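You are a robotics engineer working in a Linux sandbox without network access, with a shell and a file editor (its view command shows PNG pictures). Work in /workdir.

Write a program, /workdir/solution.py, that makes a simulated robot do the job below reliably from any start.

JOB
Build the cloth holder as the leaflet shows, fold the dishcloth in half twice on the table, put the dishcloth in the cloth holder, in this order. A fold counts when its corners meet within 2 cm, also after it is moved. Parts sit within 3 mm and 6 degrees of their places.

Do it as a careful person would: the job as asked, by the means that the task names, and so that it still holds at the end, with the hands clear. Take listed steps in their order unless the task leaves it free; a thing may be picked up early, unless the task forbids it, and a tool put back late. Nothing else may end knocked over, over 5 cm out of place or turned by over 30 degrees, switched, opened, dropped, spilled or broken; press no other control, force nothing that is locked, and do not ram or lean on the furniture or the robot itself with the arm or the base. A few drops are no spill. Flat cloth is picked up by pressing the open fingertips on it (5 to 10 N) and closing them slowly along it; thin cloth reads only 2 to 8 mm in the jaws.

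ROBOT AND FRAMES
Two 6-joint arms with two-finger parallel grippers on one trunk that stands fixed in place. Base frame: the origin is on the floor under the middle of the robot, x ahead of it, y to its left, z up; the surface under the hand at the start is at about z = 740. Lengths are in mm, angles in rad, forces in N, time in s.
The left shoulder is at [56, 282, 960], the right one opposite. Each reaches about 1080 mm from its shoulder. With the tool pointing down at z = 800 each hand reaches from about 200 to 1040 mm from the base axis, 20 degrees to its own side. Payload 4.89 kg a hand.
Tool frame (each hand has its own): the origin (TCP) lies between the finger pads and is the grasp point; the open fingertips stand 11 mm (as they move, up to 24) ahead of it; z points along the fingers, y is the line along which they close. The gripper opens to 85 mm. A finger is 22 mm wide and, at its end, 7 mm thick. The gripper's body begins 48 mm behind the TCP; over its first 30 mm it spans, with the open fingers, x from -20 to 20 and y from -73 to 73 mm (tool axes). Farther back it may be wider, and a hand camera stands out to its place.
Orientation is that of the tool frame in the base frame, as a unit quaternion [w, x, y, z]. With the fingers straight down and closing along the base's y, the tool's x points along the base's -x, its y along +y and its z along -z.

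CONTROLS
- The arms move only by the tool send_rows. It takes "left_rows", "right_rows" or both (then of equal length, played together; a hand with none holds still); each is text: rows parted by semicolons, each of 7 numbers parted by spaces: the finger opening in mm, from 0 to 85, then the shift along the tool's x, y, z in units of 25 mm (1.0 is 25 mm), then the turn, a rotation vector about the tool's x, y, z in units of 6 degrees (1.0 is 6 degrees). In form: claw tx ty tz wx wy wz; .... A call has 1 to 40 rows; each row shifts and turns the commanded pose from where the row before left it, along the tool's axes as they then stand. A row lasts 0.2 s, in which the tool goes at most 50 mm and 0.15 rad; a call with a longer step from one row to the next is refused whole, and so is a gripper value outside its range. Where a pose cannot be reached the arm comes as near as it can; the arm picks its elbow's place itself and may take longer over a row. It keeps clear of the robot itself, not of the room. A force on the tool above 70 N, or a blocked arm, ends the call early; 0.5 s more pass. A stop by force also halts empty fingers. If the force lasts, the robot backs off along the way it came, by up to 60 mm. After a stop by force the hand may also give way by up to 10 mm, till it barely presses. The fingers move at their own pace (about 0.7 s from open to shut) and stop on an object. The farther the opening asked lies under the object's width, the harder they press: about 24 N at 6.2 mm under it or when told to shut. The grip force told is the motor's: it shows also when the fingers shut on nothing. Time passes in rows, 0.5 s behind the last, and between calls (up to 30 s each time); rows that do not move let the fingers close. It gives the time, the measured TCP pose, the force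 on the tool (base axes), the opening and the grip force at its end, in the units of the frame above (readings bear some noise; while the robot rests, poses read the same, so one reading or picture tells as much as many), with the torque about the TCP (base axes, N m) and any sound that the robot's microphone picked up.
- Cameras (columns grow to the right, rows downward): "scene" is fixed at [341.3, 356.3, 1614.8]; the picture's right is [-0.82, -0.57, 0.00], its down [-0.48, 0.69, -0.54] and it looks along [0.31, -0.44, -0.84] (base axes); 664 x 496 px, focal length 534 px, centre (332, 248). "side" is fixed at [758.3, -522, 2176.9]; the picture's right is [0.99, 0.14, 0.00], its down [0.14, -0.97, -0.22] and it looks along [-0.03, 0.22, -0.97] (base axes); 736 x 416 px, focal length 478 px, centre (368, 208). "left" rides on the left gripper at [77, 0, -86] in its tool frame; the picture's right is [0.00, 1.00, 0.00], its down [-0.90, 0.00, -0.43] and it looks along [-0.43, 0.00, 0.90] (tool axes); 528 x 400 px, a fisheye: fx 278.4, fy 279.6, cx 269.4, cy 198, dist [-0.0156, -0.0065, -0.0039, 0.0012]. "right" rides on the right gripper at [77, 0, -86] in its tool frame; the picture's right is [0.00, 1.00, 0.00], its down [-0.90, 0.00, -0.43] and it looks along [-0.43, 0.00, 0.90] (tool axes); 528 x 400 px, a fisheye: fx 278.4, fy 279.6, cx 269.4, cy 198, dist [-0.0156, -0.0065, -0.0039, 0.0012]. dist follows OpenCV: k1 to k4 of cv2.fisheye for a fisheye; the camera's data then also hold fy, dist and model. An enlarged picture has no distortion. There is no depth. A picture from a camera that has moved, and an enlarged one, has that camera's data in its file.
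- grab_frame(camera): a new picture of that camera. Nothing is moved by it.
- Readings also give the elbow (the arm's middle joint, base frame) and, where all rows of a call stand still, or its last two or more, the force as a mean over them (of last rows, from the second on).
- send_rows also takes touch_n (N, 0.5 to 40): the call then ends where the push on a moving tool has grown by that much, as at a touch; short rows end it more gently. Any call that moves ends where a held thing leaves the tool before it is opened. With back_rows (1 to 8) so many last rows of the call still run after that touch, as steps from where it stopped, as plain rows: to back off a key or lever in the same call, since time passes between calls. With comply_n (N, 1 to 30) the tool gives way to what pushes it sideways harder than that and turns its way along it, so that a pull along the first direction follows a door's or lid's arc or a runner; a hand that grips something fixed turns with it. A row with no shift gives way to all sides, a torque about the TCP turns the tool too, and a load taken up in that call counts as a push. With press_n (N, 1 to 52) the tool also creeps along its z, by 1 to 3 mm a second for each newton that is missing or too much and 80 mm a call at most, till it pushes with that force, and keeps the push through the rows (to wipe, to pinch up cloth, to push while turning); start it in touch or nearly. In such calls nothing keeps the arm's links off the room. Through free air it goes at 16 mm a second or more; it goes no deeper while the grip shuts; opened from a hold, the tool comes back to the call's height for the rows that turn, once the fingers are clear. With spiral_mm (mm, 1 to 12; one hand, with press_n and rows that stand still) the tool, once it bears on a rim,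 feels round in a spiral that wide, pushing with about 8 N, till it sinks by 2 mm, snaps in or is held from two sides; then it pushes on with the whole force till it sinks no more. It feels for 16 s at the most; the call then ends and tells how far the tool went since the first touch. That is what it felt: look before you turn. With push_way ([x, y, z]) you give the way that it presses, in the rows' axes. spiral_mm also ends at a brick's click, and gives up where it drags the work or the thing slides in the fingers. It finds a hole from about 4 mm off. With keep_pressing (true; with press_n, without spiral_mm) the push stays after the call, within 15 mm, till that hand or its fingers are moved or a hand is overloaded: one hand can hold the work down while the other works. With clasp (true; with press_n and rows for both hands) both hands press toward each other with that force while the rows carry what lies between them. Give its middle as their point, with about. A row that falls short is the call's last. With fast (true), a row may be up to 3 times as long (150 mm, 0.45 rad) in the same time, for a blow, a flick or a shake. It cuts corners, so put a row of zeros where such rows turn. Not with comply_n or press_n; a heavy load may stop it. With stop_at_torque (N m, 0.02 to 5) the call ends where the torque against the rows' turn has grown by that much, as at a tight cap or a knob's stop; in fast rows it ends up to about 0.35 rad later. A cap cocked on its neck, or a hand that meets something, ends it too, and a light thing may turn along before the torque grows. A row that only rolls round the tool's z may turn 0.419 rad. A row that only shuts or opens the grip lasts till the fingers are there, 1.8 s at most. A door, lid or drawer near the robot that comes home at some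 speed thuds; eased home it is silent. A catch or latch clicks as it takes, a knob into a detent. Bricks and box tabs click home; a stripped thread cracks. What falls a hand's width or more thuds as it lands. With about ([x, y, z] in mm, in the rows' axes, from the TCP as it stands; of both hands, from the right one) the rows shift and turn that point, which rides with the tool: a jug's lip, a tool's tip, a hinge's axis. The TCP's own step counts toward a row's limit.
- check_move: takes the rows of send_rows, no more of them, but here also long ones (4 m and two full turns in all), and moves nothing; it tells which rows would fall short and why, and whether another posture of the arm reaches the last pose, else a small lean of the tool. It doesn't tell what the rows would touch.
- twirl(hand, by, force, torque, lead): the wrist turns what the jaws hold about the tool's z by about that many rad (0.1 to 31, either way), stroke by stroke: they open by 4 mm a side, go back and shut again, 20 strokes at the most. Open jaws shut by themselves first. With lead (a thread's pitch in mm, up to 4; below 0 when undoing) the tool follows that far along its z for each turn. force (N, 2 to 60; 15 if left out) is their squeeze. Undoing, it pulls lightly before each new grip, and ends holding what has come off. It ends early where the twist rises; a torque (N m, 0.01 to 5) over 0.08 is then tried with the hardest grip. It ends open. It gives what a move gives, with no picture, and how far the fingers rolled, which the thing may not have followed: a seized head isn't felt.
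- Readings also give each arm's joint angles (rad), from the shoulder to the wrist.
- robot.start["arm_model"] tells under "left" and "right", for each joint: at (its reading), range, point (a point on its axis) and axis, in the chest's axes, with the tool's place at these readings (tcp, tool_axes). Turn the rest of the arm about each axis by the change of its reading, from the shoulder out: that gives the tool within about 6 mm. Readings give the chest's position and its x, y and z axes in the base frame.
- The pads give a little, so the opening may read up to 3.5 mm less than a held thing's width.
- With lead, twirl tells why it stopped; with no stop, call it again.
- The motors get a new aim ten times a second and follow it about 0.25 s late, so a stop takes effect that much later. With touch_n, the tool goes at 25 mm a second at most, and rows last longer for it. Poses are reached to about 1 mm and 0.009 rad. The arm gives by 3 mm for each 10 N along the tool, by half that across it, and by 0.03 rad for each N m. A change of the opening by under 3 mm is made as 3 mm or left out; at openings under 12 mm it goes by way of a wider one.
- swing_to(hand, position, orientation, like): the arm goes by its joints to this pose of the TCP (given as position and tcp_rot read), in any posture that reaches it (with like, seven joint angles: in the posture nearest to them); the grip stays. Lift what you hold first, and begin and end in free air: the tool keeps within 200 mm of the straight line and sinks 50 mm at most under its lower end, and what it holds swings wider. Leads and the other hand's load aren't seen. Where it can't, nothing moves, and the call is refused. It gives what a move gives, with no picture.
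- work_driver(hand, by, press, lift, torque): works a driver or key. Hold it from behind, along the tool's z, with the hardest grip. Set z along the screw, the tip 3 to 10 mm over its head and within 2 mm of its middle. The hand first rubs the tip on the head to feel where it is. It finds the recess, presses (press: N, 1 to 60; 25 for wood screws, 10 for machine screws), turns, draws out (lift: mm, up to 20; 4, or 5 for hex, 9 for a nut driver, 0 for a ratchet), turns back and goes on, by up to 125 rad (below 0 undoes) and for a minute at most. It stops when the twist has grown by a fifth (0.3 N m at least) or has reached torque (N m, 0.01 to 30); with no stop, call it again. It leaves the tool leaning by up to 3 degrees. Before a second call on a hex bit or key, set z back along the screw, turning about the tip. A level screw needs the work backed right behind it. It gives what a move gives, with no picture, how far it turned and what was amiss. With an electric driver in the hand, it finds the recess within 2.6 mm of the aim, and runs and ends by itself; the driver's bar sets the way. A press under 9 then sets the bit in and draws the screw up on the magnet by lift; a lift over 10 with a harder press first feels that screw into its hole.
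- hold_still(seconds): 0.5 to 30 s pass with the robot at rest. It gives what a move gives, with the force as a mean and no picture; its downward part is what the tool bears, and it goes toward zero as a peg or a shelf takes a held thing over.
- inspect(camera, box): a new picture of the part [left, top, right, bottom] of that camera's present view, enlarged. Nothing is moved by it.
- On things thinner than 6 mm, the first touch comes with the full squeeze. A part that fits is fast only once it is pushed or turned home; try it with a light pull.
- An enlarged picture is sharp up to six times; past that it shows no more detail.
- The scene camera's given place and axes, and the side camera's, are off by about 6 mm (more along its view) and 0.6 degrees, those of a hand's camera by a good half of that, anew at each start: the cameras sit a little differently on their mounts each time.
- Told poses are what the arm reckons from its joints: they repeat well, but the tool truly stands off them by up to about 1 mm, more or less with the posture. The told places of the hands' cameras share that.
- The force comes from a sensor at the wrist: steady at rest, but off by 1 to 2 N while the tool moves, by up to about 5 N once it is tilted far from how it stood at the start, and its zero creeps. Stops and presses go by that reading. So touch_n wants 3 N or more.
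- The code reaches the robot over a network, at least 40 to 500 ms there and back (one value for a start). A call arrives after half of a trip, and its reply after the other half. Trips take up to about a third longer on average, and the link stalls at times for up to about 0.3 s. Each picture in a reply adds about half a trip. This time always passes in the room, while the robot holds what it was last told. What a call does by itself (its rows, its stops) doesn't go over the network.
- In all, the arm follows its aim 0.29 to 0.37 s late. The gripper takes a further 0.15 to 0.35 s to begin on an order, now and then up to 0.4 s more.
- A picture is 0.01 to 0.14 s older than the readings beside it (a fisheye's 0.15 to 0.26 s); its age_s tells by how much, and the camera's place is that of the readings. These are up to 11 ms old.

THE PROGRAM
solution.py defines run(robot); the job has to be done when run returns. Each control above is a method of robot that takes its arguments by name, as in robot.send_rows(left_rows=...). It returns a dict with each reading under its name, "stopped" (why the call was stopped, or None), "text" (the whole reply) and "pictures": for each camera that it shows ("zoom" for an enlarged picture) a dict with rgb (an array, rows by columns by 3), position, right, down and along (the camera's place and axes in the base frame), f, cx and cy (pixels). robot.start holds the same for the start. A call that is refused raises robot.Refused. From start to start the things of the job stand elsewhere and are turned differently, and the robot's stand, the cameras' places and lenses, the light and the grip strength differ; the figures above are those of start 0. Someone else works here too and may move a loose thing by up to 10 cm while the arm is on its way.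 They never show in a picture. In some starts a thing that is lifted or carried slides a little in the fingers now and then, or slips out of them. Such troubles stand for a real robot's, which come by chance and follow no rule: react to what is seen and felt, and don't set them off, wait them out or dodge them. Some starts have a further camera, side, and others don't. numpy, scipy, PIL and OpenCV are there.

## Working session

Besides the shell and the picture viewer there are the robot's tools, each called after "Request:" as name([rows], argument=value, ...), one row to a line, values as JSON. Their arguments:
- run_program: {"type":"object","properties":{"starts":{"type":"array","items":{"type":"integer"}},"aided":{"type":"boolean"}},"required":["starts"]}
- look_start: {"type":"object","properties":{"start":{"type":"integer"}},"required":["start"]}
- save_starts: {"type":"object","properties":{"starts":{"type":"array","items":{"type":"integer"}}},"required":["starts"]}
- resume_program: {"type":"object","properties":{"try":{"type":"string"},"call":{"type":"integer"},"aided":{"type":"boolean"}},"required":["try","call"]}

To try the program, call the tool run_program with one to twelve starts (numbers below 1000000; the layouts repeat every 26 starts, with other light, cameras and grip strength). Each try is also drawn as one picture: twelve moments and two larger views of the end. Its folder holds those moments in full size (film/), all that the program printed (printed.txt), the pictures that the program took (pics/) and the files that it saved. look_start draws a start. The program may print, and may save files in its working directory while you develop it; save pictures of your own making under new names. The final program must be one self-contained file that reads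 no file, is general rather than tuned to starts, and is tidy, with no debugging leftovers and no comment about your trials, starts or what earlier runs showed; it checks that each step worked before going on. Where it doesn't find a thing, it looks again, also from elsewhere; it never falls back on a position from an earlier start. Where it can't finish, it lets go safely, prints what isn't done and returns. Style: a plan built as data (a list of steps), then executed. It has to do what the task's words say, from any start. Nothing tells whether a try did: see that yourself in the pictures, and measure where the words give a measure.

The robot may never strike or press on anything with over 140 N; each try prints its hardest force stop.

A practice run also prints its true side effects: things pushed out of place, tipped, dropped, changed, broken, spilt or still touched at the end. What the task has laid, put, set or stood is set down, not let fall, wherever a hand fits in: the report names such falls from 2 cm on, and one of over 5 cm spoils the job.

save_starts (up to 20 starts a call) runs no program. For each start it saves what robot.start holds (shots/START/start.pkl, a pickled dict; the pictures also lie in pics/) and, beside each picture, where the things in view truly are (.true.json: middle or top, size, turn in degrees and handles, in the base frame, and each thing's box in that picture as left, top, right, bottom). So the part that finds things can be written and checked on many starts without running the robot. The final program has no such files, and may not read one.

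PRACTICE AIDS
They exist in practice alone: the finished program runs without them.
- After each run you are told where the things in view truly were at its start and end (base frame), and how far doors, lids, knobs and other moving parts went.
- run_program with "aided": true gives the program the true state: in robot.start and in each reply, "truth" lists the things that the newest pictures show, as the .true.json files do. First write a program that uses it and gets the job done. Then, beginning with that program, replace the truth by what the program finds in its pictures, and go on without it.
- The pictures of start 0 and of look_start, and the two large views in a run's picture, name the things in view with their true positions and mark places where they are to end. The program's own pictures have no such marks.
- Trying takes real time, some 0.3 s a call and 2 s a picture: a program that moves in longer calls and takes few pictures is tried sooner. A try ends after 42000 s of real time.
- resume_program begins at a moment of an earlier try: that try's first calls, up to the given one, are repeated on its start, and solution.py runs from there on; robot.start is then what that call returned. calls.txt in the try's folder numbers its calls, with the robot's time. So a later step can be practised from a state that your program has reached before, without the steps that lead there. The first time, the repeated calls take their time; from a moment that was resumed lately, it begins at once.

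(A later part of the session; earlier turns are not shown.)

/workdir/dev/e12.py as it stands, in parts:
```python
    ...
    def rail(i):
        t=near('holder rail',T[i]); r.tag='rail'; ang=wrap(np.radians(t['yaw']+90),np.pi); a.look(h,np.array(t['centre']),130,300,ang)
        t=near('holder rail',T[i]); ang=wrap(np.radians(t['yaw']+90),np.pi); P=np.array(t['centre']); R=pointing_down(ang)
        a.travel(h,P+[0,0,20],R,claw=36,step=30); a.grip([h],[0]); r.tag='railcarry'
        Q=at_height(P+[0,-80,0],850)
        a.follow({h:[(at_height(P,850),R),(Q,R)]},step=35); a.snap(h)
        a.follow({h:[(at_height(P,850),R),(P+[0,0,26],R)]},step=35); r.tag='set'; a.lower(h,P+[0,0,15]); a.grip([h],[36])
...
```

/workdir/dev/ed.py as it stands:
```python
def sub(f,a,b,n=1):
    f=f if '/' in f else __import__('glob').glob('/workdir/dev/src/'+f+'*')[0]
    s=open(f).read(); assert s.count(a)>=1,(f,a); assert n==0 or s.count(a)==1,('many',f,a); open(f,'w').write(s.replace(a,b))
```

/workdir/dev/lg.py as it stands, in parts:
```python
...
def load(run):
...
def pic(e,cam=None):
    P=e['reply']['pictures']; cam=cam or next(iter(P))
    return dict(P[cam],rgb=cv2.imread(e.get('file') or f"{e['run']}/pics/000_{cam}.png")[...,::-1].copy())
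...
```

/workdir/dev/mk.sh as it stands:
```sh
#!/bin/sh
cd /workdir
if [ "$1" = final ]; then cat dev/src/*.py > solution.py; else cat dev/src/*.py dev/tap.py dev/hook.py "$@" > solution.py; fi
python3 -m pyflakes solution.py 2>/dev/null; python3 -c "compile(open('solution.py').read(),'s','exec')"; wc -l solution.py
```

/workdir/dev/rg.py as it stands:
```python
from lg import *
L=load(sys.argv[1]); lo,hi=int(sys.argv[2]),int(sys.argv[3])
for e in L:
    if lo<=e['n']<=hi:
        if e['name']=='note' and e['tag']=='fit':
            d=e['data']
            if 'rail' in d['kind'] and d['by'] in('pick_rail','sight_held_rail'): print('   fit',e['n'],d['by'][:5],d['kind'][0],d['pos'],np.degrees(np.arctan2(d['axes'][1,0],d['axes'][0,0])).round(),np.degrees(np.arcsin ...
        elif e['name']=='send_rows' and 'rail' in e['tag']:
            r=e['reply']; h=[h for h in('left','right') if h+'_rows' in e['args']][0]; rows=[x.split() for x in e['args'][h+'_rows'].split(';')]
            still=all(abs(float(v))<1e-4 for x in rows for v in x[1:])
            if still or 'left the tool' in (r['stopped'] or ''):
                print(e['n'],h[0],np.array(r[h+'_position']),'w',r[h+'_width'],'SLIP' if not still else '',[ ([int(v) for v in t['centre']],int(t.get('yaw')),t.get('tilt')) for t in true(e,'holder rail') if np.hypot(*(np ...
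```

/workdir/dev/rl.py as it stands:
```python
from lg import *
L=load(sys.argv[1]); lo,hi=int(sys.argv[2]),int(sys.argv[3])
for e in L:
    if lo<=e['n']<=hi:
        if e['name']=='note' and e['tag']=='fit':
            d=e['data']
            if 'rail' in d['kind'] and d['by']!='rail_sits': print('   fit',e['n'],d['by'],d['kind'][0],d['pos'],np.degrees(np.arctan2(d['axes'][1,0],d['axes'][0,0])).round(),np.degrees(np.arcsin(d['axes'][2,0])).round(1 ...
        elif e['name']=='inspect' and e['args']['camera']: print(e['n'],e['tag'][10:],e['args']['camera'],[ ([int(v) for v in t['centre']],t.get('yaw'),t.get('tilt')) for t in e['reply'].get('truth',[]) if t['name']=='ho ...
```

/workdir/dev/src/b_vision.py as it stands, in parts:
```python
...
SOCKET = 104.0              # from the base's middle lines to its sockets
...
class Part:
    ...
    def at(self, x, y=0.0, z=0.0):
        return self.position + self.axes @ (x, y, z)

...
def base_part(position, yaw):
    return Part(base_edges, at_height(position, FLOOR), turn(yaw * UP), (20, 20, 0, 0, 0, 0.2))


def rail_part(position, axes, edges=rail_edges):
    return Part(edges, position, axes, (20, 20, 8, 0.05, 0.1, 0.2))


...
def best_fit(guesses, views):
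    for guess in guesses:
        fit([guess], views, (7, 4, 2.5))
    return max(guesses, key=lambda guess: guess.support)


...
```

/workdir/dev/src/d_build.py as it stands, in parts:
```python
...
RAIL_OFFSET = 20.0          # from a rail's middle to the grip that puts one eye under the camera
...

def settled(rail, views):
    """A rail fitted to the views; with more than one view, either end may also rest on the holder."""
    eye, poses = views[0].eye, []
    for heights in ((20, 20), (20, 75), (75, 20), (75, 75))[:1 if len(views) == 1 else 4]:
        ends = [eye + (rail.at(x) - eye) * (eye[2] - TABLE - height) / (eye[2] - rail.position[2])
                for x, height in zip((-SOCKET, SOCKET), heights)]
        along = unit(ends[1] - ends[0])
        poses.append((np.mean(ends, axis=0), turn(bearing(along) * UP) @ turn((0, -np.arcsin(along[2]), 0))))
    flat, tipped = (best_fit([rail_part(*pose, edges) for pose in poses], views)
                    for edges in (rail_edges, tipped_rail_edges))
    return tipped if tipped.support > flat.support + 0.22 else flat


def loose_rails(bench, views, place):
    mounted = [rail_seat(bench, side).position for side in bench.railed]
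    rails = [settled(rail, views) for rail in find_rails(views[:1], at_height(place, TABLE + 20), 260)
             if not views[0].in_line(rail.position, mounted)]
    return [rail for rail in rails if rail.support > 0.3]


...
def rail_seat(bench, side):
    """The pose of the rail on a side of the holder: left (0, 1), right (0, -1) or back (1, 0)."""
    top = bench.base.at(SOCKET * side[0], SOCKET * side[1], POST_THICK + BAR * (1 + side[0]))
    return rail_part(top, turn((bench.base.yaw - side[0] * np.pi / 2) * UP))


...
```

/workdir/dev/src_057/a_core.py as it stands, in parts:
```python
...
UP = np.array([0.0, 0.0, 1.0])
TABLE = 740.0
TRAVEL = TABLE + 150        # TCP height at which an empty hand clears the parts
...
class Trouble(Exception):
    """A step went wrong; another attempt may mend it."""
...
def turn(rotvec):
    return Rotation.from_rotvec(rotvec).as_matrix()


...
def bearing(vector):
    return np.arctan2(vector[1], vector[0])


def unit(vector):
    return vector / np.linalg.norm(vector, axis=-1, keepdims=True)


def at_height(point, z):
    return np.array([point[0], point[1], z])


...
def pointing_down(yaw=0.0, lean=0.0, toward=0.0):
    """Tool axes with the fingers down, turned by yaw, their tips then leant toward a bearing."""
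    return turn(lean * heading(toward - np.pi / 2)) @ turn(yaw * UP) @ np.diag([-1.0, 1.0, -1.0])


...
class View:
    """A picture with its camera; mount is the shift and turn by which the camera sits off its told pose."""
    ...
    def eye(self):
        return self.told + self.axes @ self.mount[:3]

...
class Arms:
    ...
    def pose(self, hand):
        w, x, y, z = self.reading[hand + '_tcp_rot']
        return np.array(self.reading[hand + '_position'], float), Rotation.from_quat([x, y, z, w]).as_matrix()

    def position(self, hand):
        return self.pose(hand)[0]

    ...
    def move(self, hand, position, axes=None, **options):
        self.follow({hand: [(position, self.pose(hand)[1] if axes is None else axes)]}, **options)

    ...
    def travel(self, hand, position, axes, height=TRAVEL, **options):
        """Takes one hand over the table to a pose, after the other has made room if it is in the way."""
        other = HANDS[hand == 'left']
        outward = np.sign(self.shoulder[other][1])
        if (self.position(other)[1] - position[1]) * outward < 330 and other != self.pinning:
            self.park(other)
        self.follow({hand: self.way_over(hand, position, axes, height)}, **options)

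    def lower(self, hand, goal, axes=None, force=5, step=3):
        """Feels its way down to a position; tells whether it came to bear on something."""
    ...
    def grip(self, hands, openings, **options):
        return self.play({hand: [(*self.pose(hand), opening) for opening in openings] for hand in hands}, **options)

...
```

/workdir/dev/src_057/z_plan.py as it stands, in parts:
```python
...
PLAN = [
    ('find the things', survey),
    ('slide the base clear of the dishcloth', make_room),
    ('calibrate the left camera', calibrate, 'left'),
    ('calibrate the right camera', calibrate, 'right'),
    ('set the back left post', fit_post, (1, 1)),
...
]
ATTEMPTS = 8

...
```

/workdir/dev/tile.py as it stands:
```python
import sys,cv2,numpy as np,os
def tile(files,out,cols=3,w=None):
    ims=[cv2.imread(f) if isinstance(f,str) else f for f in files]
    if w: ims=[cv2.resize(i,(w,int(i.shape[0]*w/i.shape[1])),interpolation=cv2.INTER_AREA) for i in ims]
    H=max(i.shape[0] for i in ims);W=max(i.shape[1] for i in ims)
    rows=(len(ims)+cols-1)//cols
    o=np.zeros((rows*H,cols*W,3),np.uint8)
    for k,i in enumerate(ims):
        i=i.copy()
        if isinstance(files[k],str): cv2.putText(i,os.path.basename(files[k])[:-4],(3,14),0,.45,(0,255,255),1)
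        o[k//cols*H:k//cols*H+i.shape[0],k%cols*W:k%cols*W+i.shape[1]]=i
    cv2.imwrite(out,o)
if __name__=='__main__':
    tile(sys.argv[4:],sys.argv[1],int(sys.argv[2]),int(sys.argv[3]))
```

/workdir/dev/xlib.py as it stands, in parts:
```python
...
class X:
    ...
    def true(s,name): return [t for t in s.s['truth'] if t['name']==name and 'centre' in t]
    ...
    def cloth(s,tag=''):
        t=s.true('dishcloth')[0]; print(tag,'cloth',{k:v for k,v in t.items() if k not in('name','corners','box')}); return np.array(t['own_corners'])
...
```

```bash
cd /workdir/dev; cat > rdrop.py <<'E'

_seat_rail=seat_rail
SCEN=[(0,1.2),(0,-1.2),(.35,0),(.55,0),(.75,0),(.9,0),(1.04,0)]
def seat_rail(bench,side,held):
    if not SCEN: return _seat_rail(bench,side,held)
    t,roll=SCEN.pop(0); arms=bench.arms; seat=rail_seat(bench,side); p,A=arms.pose('left'); y0=bearing(-A[:,0])
    h=TABLE+(125 if not roll else 75)
    arms.travel('left',at_height(p+t*(seat.at(-RAIL_OFFSET)-p),h),pointing_down(y0+t*(seat.yaw-y0)) if not roll else pointing_down(-np.pi/2,roll*.9),h+(25 if roll else 0),step=35)
    arms.grip(['left'],[30,30,30]); r=arms.robot.hold_still(seconds=1); arms.grip(['left'],[0])
    if roll: arms.move('left',at_height(arms.position('left'),TRAVEL),pointing_down(-np.pi/2))
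    print('DROP',_T.n,t,roll,[(x['centre'],x['yaw'],x['tilt']) for x in _T.true('holder rail')],bench.base.position)
    raise Trouble('dropped')
ATTEMPTS=22
PLAN[1:]=[]
E
python3 res.py 057_start1004 "put on the back" dev/rdrop.py
```

```text
1567 solution.py
resume 057_start1004 call 172
```

Request:
resume_program(try="057_start1004", call=172, aided=true)

```text
start 1004: the program ran to its end; ended at 957 s after 271 calls; force stops 0; side effects: none; picture: runs/065_start1004/film.png
truly, at the start (base frame, mm): cloth holder middle [649.0, 183.0, 754.0], turned -103.0 degrees; corner post middle [555.0, -355.0, 784.0], turned -90.0 degrees; corner post middle [615.0, -355.0, 784.0], turned -90.0 degrees; corner post middle [675.0, -355.0, 784.0], turned -90.0 degrees; corner post middle [735.0, -355.0, 784.0], turned -90.0 degrees; holder rail middle [604.0, -611.0, 754.0], turned -11.0 degrees; holder rail middle [591.0, -457.0, 757.0], turned 89.0 degrees; holder rail middle [645.0, -415.0, 757.0], turned -90.0 degrees; dishcloth middle [656.0, -131.0, 743.0], its own corners [[501.0, 27.0, 743.0], [498.0, -275.0, 745.0], [802.0, -283.0, 743.0], [804.0, 19.0, 743.0]], 100% lying open; table top [845.0, -140.0, 740.0], turned 90.0 degrees; cloth holder top [649.0, 183.0, 754.0], turned -103.0 degrees; rail board middle [645.0, -440.0, 750.0], turned -90.0 degrees; red t-shirt middle [745.0, 566.0, 742.0], its own corners (two of the hem, then the upper outer ends) [[578.0, 335.0, 742.0], [911.0, 335.0, 742.0], [997.0, 681.0, 743.0], [493.0, 681.0, 743.0]], the middle of its top edge [745.0, 769.0, 742.0], 100% lying open; cloth holder leaflet middle [1001.0, -161.0, 873.0], turned -78.0 degrees
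truly, at the end (base frame, mm): cloth holder middle [607.0, 191.0, 754.0], turned -92.0 degrees; corner post middle [715.0, 292.0, 788.0], turned -89.0 degrees; corner post middle [507.0, 299.0, 788.0], turned -90.0 degrees; corner post middle [708.0, 84.0, 788.0], turned -90.0 degrees; corner post middle [500.0, 91.0, 788.0], turned -90.0 degrees; holder rail middle [711.0, 187.0, 815.0], turned -2.0 degrees; holder rail middle [604.0, 87.0, 801.0], turned 88.0 degrees; holder rail middle [612.0, 295.0, 801.0], turned -92.0 degrees; dishcloth middle [656.0, -133.0, 743.0], its own corners [[500.0, 23.0, 743.0], [500.0, -277.0, 745.0], [803.0, -283.0, 743.0], [803.0, 19.0, 743.0]], 100% lying open; table top [845.0, -140.0, 740.0], turned 90.0 degrees; cloth holder top [607.0, 191.0, 754.0], turned -92.0 degrees; rail board middle [645.0, -440.0, 750.0], turned -90.0 degrees
DROP 31 0 1.2 [([612.0, -112.0, 752.0], 0.0, 0), ([603.0, 87.0, 801.0], 88.0, 0), ([611.0, 294.0, 801.0], -92.0, 0)] [606.1 191.5 754. ]
put on the back rail: dropped
put on the back rail: a hand did not reach its place
DROP 67 0.35 0 [([628.0, -24.0, 784.0], -1.0, 17), ([603.0, 87.0, 801.0], 88.0, 0), ([611.0, 294.0, 801.0], -92.0, 0)] [606.2 191.4 754. ]
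put on the back rail: dropped
DROP 97 0.55 0 [([654.0, 18.0, 792.0], 1.0, 21), ([603.0, 87.0, 801.0], 88.0, 0), ([611.0, 294.0, 801.0], -92.0, 0)] [606.2 191.2 754. ]
put on the back rail: dropped
DROP 115 0.75 0 [([695.0, 141.0, 798.0], -3.0, 19), ([603.0, 86.0, 801.0], 88.0, 0), ([611.0, 294.0, 801.0], -92.0, 0)] [606.1 191.3 754. ]
put on the back rail: dropped
DROP 133 0.9 0 [([703.0, 168.0, 793.0], -5.0, 17), ([603.0, 87.0, 801.0], 88.0, 0), ([611.0, 294.0, 801.0], -92.0, 0)] [606.4 191.2 754. ]
put on the back rail: dropped
put on the back rail: the rail was not gripped
put on the back rail: the rail is no longer where it was seen
put on the back rail: the rail was moved
put on the back rail: the rail was moved
put on the back rail: the rail was moved
put on the back rail: the rail was moved
DROP 249 1.04 0 [([710.0, 164.0, 801.0], -2.0, 20), ([603.0, 87.0, 801.0], 88.0, 0), ([611.0, 294.0, 801.0], -92.0, 0)] [606.2 191.2 754. ]
put on the back rail: dropped
wall 636
```

```bash
cd /workdir/dev; python3 rg.py 065_start1004 0 900 | sed 's/, (\[60[0-9], 8[0-9], 801\], 88, 0)//' | cut -c1-170 | head -90
```

```text
   fit 9 pick_ r [ 604.4 -612.2  759.4] 79.0 4.9 0.9
11 r [ 601.3 -631.5  770.8] w 14.0  [([605, -612, 754], -11, 3)]
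16 r [ 583.9 -129.8  770.6] w 23.5  [([584, -109, 752], 0, 0)]
   fit 24 pick_ r [ 584.2 -108.3  757.7] -89.0 -0.1 1.0
26 l [584.3 -88.7 770.9] w 14.0  [([585, -109, 752], 1, 0)]
28 l [584.  -88.8 814.4] w 29.7  [([612, -112, 752], 0, 0)]
30 l [584.  -88.8 814.4] w 0.0  [([612, -112, 752], 0, 0)]
32 l [584.2 -89.1 889.9] w 40.0  [([612, -112, 752], 0, 0)]
   fit 42 pick_ r [ 611.4 -110.9  757.7] -89.0 0.1 1.0
44 l [610.5 -90.6 770. ] w 14.0  [([611, -112, 752], 0, 0)]
47 l [609.2 -90.3 769.8] w 40.3  [([586, -112, 752], 0, 0)]
   fit 61 pick_ r [ 585.7 -111.3  757.9] -89.0 -0.0 1.0
63 l [585.8 -92.3 770.9] w 14.0  [([586, -112, 752], 1, 0)]
65 l [629.2  13.2 865.4] w 30.0  [([628, -24, 784], -1, 17)]
67 l [629.2  13.2 865.4] w 0.0  [([628, -24, 784], -1, 17)]
68 l [629.2  13.2 865.4] w 40.0  [([628, -24, 784], -1, 17)]
   fit 79 pick_ r [627.8 -26.7 787. ] -90.0 -16.6 0.59
81 l [628.1  30.3 817.1] w 14.0  [([628, -24, 784], 0, 17)]
84 l [583.7 -52.4 768.9] w 23.5  [([584, -108, 752], 0, 0)]
   fit 91 pick_ r [ 584.  -107.9  757.7] -89.0 -0.1 1.0
93 l [583.6 -88.7 770.7] w 14.0  [([584, -108, 752], 1, 0)]
95 l [654.   74.4 865.2] w 30.0  [([654, 18, 792], 1, 21)]
97 l [654.   74.4 865.2] w 0.0  [([654, 18, 792], 1, 21)]
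98 l [654.   74.4 865.2] w 40.0  [([654, 18, 792], 1, 21)]
   fit 109 pick_ r [652.9  15.7 795.9] -88.0 -21.0 0.66
111 l [652.3  43.2 819.5] w 14.0  [([653, 18, 792], 1, 21)]
113 l [696.  166.8 865.6] w 30.0  [([695, 141, 798], -3, 19)]
115 l [696.  166.8 865.6] w 0.0  [([695, 141, 798], -3, 19)]
116 l [696.  166.9 865.6] w 40.0  [([695, 141, 798], -3, 19)]
   fit 127 pick_ r [695.6 143.9 801.3] -92.0 19.0 0.88
129 l [696.5 163.1 807.5] w 14.0  [([696, 140, 798], -2, 19)]
131 l [710.1 204.2 864.9] w 30.0  [([703, 168, 793], -5, 17), ([611, 294, 801], -92, 0)]
133 l [710.1 204.2 864.9] w 0.0  [([703, 168, 793], -5, 17), ([611, 294, 801], -92, 0)]
134 l [710.1 204.2 864.9] w 40.0  [([703, 168, 793], -5, 17), ([611, 294, 801], -92, 0)]
   fit 157 pick_ r [703.3 187.1 811.8] -96.0 3.0 0.61
159 l [705.7 207.1 823. ] w 0.0  [([703, 168, 793], -5, 17), ([611, 294, 801], -92, 0)]
160 l [705.7 207.1 823. ] w 40.0  [([703, 168, 793], -5, 17), ([611, 294, 801], -92, 0)]
   fit 191 pick_ r [705.7 195.2 789.6] -95.0 16.3 0.3
   fit 202 pick_ r [705.7 199.4 792.4] -95.0 12.4 0.29
   fit 213 pick_ r [705.7 198.1 792. ] -94.0 14.6 0.21
   fit 228 pick_ r [703.9 185.7 794.8] -95.0 16.2 0.21
   fit 243 pick_ r [704.4 189.4 793.3] -95.0 16.2 0.33
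245 l [705.5 208.3 800.7] w 14.0  [([702, 169, 793], -5, 16), ([611, 294, 801], -92, 0)]
247 l [710.9 208.4 864.3] w 30.0  [([710, 164, 801], -2, 20), ([611, 294, 801], -92, 0)]
249 l [710.9 208.4 864.3] w 0.0  [([710, 164, 801], -2, 20), ([611, 294, 801], -92, 0)]
250 l [710.9 208.4 864.3] w 40.0  [([710, 164, 801], -2, 20), ([611, 294, 801], -92, 0)]
   fit 261 pick_ r [709.7 163.6 796.3] -91.0 14.4 0.77
263 l [710.2 183.6 804. ] w 14.0  [([710, 164, 801], -2, 20)]
   fit 265 sight r [710.5 189.1 860.6] -91.0 16.6 0.98
268 l [710.7 204.5 827.1] w 31.6  [([711, 187, 815], -2, 0), ([612, 295, 801], -92, 0)]
```

```bash
cd /workdir/dev; cat > t10.py <<'E'
from lg import *
from tile import tile
import time
src=''.join(open(f).read() for f in sorted(glob.glob('/workdir/dev/src/*.py'))); exec(src)
L=load(sys.argv[1]); S=pickle.loads([e for e in L if e['name']=='note' and e['tag']=='state'][0]['data'])
R=[(i,e) for i,e in enumerate(L) if e['name']=='inspect']
class B: pass
b=B(); b.base=base_part(*S['base']); b.railed=S['railed']
V=lambda e:View(pic(e),S['mount'][e['args']['camera']],S['white'][e['args']['camera']])
for (i,a),(j,e) in zip(R,R[1:]):
    if e['n']==a['n']+2 and L[i+1]['name']!='note' and L[j+1]['name']=='note' and 'rail' in L[j+1]['data'].get('kind','') and L[j+1]['data']['by']=='best_fit' and a['args']['camera']==e['args']['camera']:
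        t=[t for t in true(e,'holder rail') if t['tilt']>3]
        if not t: continue
        t=t[0]; t0=time.time()
        print(e['n'],t['centre'],t['tilt'],[(r.position-t['centre'],int(np.degrees(np.arcsin(r.axes[2,0]))),round(r.support,2),r.edges.__name__[0]) for r in loose_rails(b,[V(a),V(e)],np.array(t['centre']))],round(time.time()-t0,1))
N={e['n']:e['file'] for e in L if 'file' in e}
if len(sys.argv)>2: tile([N[int(n)] for n in sys.argv[2:]],'/tmp/a.png',3,450)
E
python3 t10.py 065_start1004; python3 rl.py 065_start1004 135 157 | cut -c1-110
```

```text
77 [628.0, -24.0, 784.0] 17 [(array([-1.5, -2.1,  5.3]), -16, np.float64(0.71), 'r')] 1.3
107 [654.0, 18.0, 792.0] 21 [(array([-1.3, -2.7,  5.7]), -21, np.float64(0.75), 'r')] 1.3
125 [695.0, 141.0, 798.0] 19 [(array([-0.5,  1.6,  4.4]), -18, np.float64(0.84), 'r')] 1.3
143 [703.0, 168.0, 793.0] 17 [(array([ 2.5, 35.1, -5.7]), -16, np.float64(0.33), 'r')] 1.3
147 [703.0, 168.0, 793.0] 17 [(array([ 0.3, 13.6,  3.2]), -16, np.float64(0.45), 'r')] 1.3
151 [703.0, 168.0, 793.0] 17 [(array([ 0.8, 20.7, -6.6]), 11, np.float64(0.33), 'r')] 1.3
155 [703.0, 168.0, 793.0] 17 [(array([ 1.8, 21.9, -1.5]), -16, np.float64(0.42), 'r')] 1.3
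169 [703.0, 168.0, 793.0] 17 [(array([-0.4,  2.3,  5. ]), -16, np.float64(0.7), 'r')] 1.2
173 [703.0, 168.0, 793.0] 17 [(array([ 1. , 13.8,  1.2]), -16, np.float64(0.41), 'r')] 1.2
177 [703.0, 168.0, 793.0] 17 [(array([ 1.3, 38.1, -5.7]), -16, np.float64(0.34), 'r')] 1.2
181 [703.0, 168.0, 793.0] 17 [(array([ 0.6, 13.8,  0.5]), -16, np.float64(0.5), 'r')] 1.2
189 [703.0, 168.0, 793.0] 17 [(array([ 2.6, 36.2, -5. ]), -16, np.float64(0.36), 'r')] 1.2
200 [703.0, 168.0, 793.0] 17 [(array([ 1.3, 32.4, -1.1]), -14, np.float64(0.35), 'r')] 1.2
211 [703.0, 168.0, 793.0] 17 [(array([ 1.7, 33.1, -1.7]), -15, np.float64(0.36), 'r')] 1.2
222 [703.0, 168.0, 793.0] 17 [(array([ 1.9, 33.8, -5. ]), -16, np.float64(0.44), 'r')] 1.2
226 [703.0, 168.0, 793.0] 17 [(array([ 1.4, 18.7, 19.2]), -2, np.float64(0.42), 'r')] 1.2
237 [703.0, 168.0, 793.0] 17 [(array([ 2.8, 35.6, -5.4]), -16, np.float64(0.34), 'r')] 1.2
241 [703.0, 168.0, 793.0] 17 [(array([ 0.3, 13.3,  3.2]), -16, np.float64(0.47), 'r')] 1.1
259 [710.0, 164.0, 801.0] 20 [(array([-1.4, -1.4, -3.5]), -14, np.float64(0.45), 'r')] 1.2
137  back rail left []
139  back rail left []
   fit 139 best_fit r [707.1 176.3 764.3] 85.0 -16.9 0.55
   fit 139 best_fit t [707.5 162.7 762.6] 88.0 7.5 0.57
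141  back rail left []
143  back rail left []
   fit 143 best_fit r [702.7 188.  763.9] 84.0 0.6 0.22
   fit 143 best_fit r [703.5 188.2 786.7] 85.0 10.6 0.33
   fit 143 best_fit r [705.5 203.2 787.3] 85.0 -16.2 0.34
   fit 143 best_fit r [705.2 189.8 812.2] 85.0 -1.3 0.26
   fit 143 best_fit t [702.  188.4 754.1] 84.0 5.8 0.32
   fit 143 best_fit t [702.9 187.9 786.8] 84.0 11.9 0.4
   fit 143 best_fit t [704.8 193.2 793.2] 85.0 -13.8 0.46
   fit 143 best_fit t [704.6 193.3 813.9] 85.0 -2.8 0.34
145  back rail left []
147  back rail left []
   fit 147 best_fit r [701.5 165.7 762.3] 84.0 2.5 0.38
   fit 147 best_fit r [702.3 161.3 789.1] 85.0 15.3 0.26
   fit 147 best_fit r [702.7 170.4 796.7] 85.0 -16.4 0.81
   fit 147 best_fit r [704.5 184.1 806.6] 85.0 -5.8 0.31
   fit 147 best_fit t [701.2 164.1 767.3] 84.0 3.4 0.46
   fit 147 best_fit t [703.1 161.2 788.9] 85.0 13.3 0.39
   fit 147 best_fit t [702.3 170.9 802.8] 85.0 -15.6 0.49
   fit 147 best_fit t [703.5 177.1 813.4] 84.0 -5.9 0.26
149  back rail left []
151  back rail left []
   fit 151 best_fit r [704.1 194.1 772. ] 84.0 1.0 0.25
   fit 151 best_fit r [703.8 188.7 786.4] 85.0 11.6 0.34
   fit 151 best_fit r [705.4 206.7 787.2] 85.0 -15.6 0.38
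   fit 151 best_fit r [705.5 197.  808.3] 84.0 -3.2 0.27
   fit 151 best_fit t [705.7 186.9 764.2] 84.0 2.9 0.36
   fit 151 best_fit t [705.3 188.2 799.1] 84.0 3.6 0.39
   fit 151 best_fit t [705.8 202.8 794.3] 85.0 -11.4 0.43
   fit 151 best_fit t [705.6 196.6 812.7] 84.0 -3.4 0.37
153  back rail left []
155  back rail left []
   fit 155 best_fit r [703.9 175.1 767.5] 85.0 5.3 0.24
   fit 155 best_fit r [702.9 172.2 789.6] 84.0 15.9 0.23
   fit 155 best_fit r [704.8 190.4 791.3] 85.0 -16.3 0.4
   fit 155 best_fit r [704.3 186.8 812.4] 85.0 -3.0 0.41
   fit 155 best_fit t [703.1 180.5 772.6] 85.0 -1.1 0.39
   fit 155 best_fit t [703.1 174.9 795.1] 84.0 11.2 0.38
   fit 155 best_fit t [704.  188.6 791.1] 85.0 -16.4 0.43
   fit 155 best_fit t [705.1 188.  814.1] 84.0 -3.9 0.35
157  back rail left []
   fit 157 pick_rail r [703.3 187.1 811.8] -96.0 3.0 0.61
```

```bash
cd /workdir/dev; python3 - <<'E'
from ed import sub
s=open('src/d_build.py').read()
a=s.index('def settled('); b=s.index('def loose_rails(')
s=s[:a]+'''def leaning_poses(rail, eye):
    """Poses that look much the same from the eye, with either end of a rail down or resting on the holder."""
    for heights in ((20, 20), (20, 75), (75, 20), (75, 75)):
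        ends = [eye + (rail.at(x) - eye) * (eye[2] - TABLE - height) / (eye[2] - rail.position[2])
                for x, height in zip((-SOCKET, SOCKET), heights)]
        along = unit(ends[1] - ends[0])
        axes = turn(bearing(along) * UP) @ turn((0, -np.arcsin(along[2]), 0))
        for shift in (0, -25, 25):
            yield np.mean(ends, axis=0) + shift * along, axes


def settled(rail, views):
    """A rail fitted to the views; it takes more than one view to tell how it leans."""
    poses = list(leaning_poses(rail, views[0].eye))[:1 if len(views) == 1 else None]
    flat, tipped = (best_fit([rail_part(*pose, edges) for pose in poses], views)
                    for edges in (rail_edges, tipped_rail_edges))
    return tipped if tipped.support > max(flat.support + 0.22, 0.7) else flat


'''+s[b:]
open('src/d_build.py','w').write(s)
E
python3 t10.py 065_start1004
cat > rtip.py <<'E'

_seat_rail=seat_rail
SCEN=[1,1,1,1]
def seat_rail(bench,side,held):
    if not SCEN: return _seat_rail(bench,side,held)
    SCEN.pop(); arms=bench.arms; A=pointing_down(-np.pi/2,1.15); p=bench.cloth.middle+(-110+len(SCEN)*15,20,0)
    arms.travel('left',at_height(p,TABLE+75),A,TABLE+100,step=35); arms.lower('left',at_height(p,TABLE+20))
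    arms.grip(['left'],[24]); arms.move('left',arms.position('left')-25*A[:,2],step=8); arms.robot.hold_still(seconds=1); arms.grip(['left'],[0])
    arms.move('left',at_height(arms.position('left'),TRAVEL),pointing_down(-np.pi/2))
    print('DROP',_T.n,[(x['centre'],x['yaw'],x['tilt']) for x in _T.true('holder rail')][:1])
    raise Trouble('dropped')
ATTEMPTS=22
PLAN[1:]=[]
E
python3 res.py 057_start1004 "put on the back" dev/rtip.py
```

```text
77 [628.0, -24.0, 784.0] 17 [(array([-1.5, -2.1,  5.3]), -16, np.float64(0.71), 'r')] 1.9
107 [654.0, 18.0, 792.0] 21 [(array([-1.3, -2.7,  5.7]), -21, np.float64(0.75), 'r')] 1.8
125 [695.0, 141.0, 798.0] 19 [(array([-0.5,  1.6,  4.4]), -18, np.float64(0.84), 'r')] 1.8
143 [703.0, 168.0, 793.0] 17 [(array([-0.6,  1.8,  4.5]), -16, np.float64(0.66), 'r')] 1.8
147 [703.0, 168.0, 793.0] 17 [(array([-0.6, -1. ,  9.8]), -12, np.float64(0.56), 'r')] 1.8
151 [703.0, 168.0, 793.0] 17 [(array([-1.9,  3.9,  4.9]), -16, np.float64(0.52), 'r')] 1.9
155 [703.0, 168.0, 793.0] 17 [(array([-0.2,  2.1,  4. ]), -16, np.float64(0.77), 'r')] 1.8
169 [703.0, 168.0, 793.0] 17 [(array([-0.4,  2.3,  5. ]), -16, np.float64(0.7), 'r')] 1.8
173 [703.0, 168.0, 793.0] 17 [(array([ -1.5, -11.5,   8.3]), -16, np.float64(0.61), 'r')] 1.8
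177 [703.0, 168.0, 793.0] 17 [(array([-0.9,  2.3,  4.4]), -16, np.float64(0.75), 'r')] 1.9
181 [703.0, 168.0, 793.0] 17 [(array([-1.6,  1. ,  6.7]), -15, np.float64(0.51), 'r')] 1.8
189 [703.0, 168.0, 793.0] 17 [(array([-0.6,  2.3,  5.1]), -16, np.float64(0.69), 'r')] 1.8
200 [703.0, 168.0, 793.0] 17 [(array([-0.6,  2.2,  5.2]), -16, np.float64(0.65), 'r')] 1.8
211 [703.0, 168.0, 793.0] 17 [(array([-0.7,  2.1,  4.4]), -16, np.float64(0.79), 'r')] 1.9
222 [703.0, 168.0, 793.0] 17 [(array([-0.9,  2.3,  4.6]), -16, np.float64(0.77), 'r')] 1.8
226 [703.0, 168.0, 793.0] 17 [(array([-1.3,  1. ,  6.7]), -15, np.float64(0.52), 'r')] 1.8
237 [703.0, 168.0, 793.0] 17 [(array([-0.3,  2.3,  4.8]), -16, np.float64(0.68), 'r')] 1.8
241 [703.0, 168.0, 793.0] 17 [(array([-1.3,  0.9,  6.1]), -15, np.float64(0.52), 'r')] 1.8
259 [710.0, 164.0, 801.0] 20 [(array([ -1.6, -14.8,  10. ]), -20, np.float64(0.49), 'r')] 1.8
1572 solution.py
resume 057_start1004 call 172
```

Request:
resume_program(try="057_start1004", call=172, aided=true)

```text
start 1004: the program ran to its end; ended at 669 s after 124 calls; force stops 0; side effects: none; picture: runs/066_start1004/film.png
truly, at the start (base frame, mm): cloth holder middle [649.0, 183.0, 754.0], turned -103.0 degrees; corner post middle [555.0, -355.0, 784.0], turned -90.0 degrees; corner post middle [615.0, -355.0, 784.0], turned -90.0 degrees; corner post middle [675.0, -355.0, 784.0], turned -90.0 degrees; corner post middle [735.0, -355.0, 784.0], turned -90.0 degrees; holder rail middle [604.0, -611.0, 754.0], turned -11.0 degrees; holder rail middle [591.0, -457.0, 757.0], turned 89.0 degrees; holder rail middle [645.0, -415.0, 757.0], turned -90.0 degrees; dishcloth middle [656.0, -131.0, 743.0], its own corners [[501.0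, 27.0, 743.0], [498.0, -275.0, 745.0], [802.0, -283.0, 743.0], [804.0, 19.0, 743.0]], 100% lying open; table top [845.0, -140.0, 740.0], turned 90.0 degrees; cloth holder top [649.0, 183.0, 754.0], turned -103.0 degrees; rail board middle [645.0, -440.0, 750.0], turned -90.0 degrees; red t-shirt middle [745.0, 566.0, 742.0], its own corners (two of the hem, then the upper outer ends) [[578.0, 335.0, 742.0], [911.0, 335.0, 742.0], [997.0, 681.0, 743.0], [493.0, 681.0, 743.0]], the middle of its top edge [745.0, 769.0, 742.0], 100% lying open; cloth holder leaflet middle [1001.0, -161.0, 873.0], turned -78.0 degrees
truly, at the end (base frame, mm): cloth holder middle [607.0, 191.0, 754.0], turned -92.0 degrees; corner post middle [715.0, 291.0, 788.0], turned -90.0 degrees; corner post middle [507.0, 299.0, 788.0], turned -90.0 degrees; corner post middle [707.0, 83.0, 788.0], turned -90.0 degrees; corner post middle [499.0, 91.0, 788.0], turned -90.0 degrees; holder rail middle [711.0, 187.0, 815.0], turned -2.0 degrees; holder rail middle [603.0, 87.0, 801.0], turned 88.0 degrees; holder rail middle [612.0, 295.0, 801.0], turned -92.0 degrees; dishcloth middle [650.0, -130.0, 743.0], its own corners [[494.0, 28.0, 743.0], [495.0, -274.0, 745.0], [799.0, -280.0, 743.0], [798.0, 19.0, 743.0]], 100% lying open; table top [845.0, -140.0, 740.0], turned 90.0 degrees; cloth holder top [607.0, 191.0, 754.0], turned -92.0 degrees; rail board middle [645.0, -440.0, 750.0], turned -90.0 degrees
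DROP 35 [([615.0, -141.0, 752.0], -5.0, 0)]
put on the back rail: dropped
DROP 58 [([592.0, -135.0, 752.0], -5.0, 0)]
put on the back rail: dropped
DROP 79 [([585.0, -131.0, 752.0], 0.0, 0)]
put on the back rail: dropped
DROP 101 [([572.0, -131.0, 752.0], 0.0, 0)]
put on the back rail: dropped
wall 375
```

```bash
cd /workdir/dev; python3 rg.py 066_start1004 0 900 | sed 's/, (\[60[0-9], 8[0-9], 801\], 88, 0)//' | cut -c1-170 | head -90
```

```text
   fit 9 pick_ r [ 603.7 -611.8  760.1] 79.0 4.5 0.94
11 r [ 601.1 -631.6  770.9] w 14.0  [([605, -611, 754], -11, 3)]
16 r [ 583.4 -130.   771. ] w 23.5  [([584, -109, 752], 0, 0)]
   fit 24 pick_ r [ 583.8 -108.5  757.6] -89.0 -0.2 1.0
26 l [583.1 -89.6 770.8] w 14.0  [([583, -109, 752], 1, 0)]
31 l [ 579.8 -111.8  803.6] w 23.5  [([615, -141, 752], -5, 0)]
34 l [ 557.6 -111.8  813.7] w 0.0  [([615, -141, 752], -5, 0)]
36 l [ 558.  -111.4  890. ] w 40.0  [([615, -141, 752], -5, 0)]
   fit 47 pick_ r [ 614.9 -139.9  758.2] -94.0 0.4 0.98
49 l [ 615.4 -120.3  770.4] w 14.0  [([614, -141, 752], -4, 0)]
54 l [ 558.7 -111.3  788.5] w 23.5  [([602, -136, 756], -5, 50)]
57 l [ 536.  -111.7  798.6] w 0.0  [([592, -135, 752], -5, 0)]
59 l [ 536.1 -111.9  890. ] w 40.0  [([592, -135, 752], -5, 0)]
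   fit 69 pick_ r [ 592.3 -133.8  757.8] -95.0 0.4 1.0
71 l [ 593.7 -114.5  770.9] w 14.0  [([592, -135, 752], -5, 0)]
75 l [ 559.8 -110.4  772.2] w 23.2  [([588, -131, 752], -1, 0)]
78 l [ 536.4 -110.3  780.8] w 0.0  [([585, -131, 752], 0, 0)]
80 l [ 536.  -110.2  890. ] w 40.0  [([585, -131, 752], 0, 0)]
   fit 90 pick_ r [ 585.  -130.   757.5] -90.0 0.0 1.0
92 l [ 584.9 -110.6  770. ] w 14.0  [([585, -131, 752], 1, 0)]
97 l [ 544.1 -109.7  771.9] w 23.2  [([572, -130, 752], 0, 0)]
100 l [ 521.1 -110.1  780.1] w 0.0  [([572, -131, 752], 0, 0)]
102 l [ 520.2 -110.8  890. ] w 40.0  [([572, -131, 752], 0, 0)]
   fit 113 pick_ r [ 571.9 -129.7  757.9] -89.0 0.2 1.0
115 l [ 571.7 -110.1  770.5] w 14.0  [([572, -131, 752], 0, 0)]
   fit 117 sight r [709.9 189.2 847.8] -91.0 -1.7 0.93
121 l [711.1 208.4 835.4] w 31.9  [([711, 187, 815], -2, 0), ([612, 295, 801], -92, 0)]
```

```bash
cd /workdir/dev; sed -i 's/^ATTEMPTS = 8/ATTEMPTS = 10/' src/z_plan.py; ./mk.sh
```

```text
1546 solution.py
```

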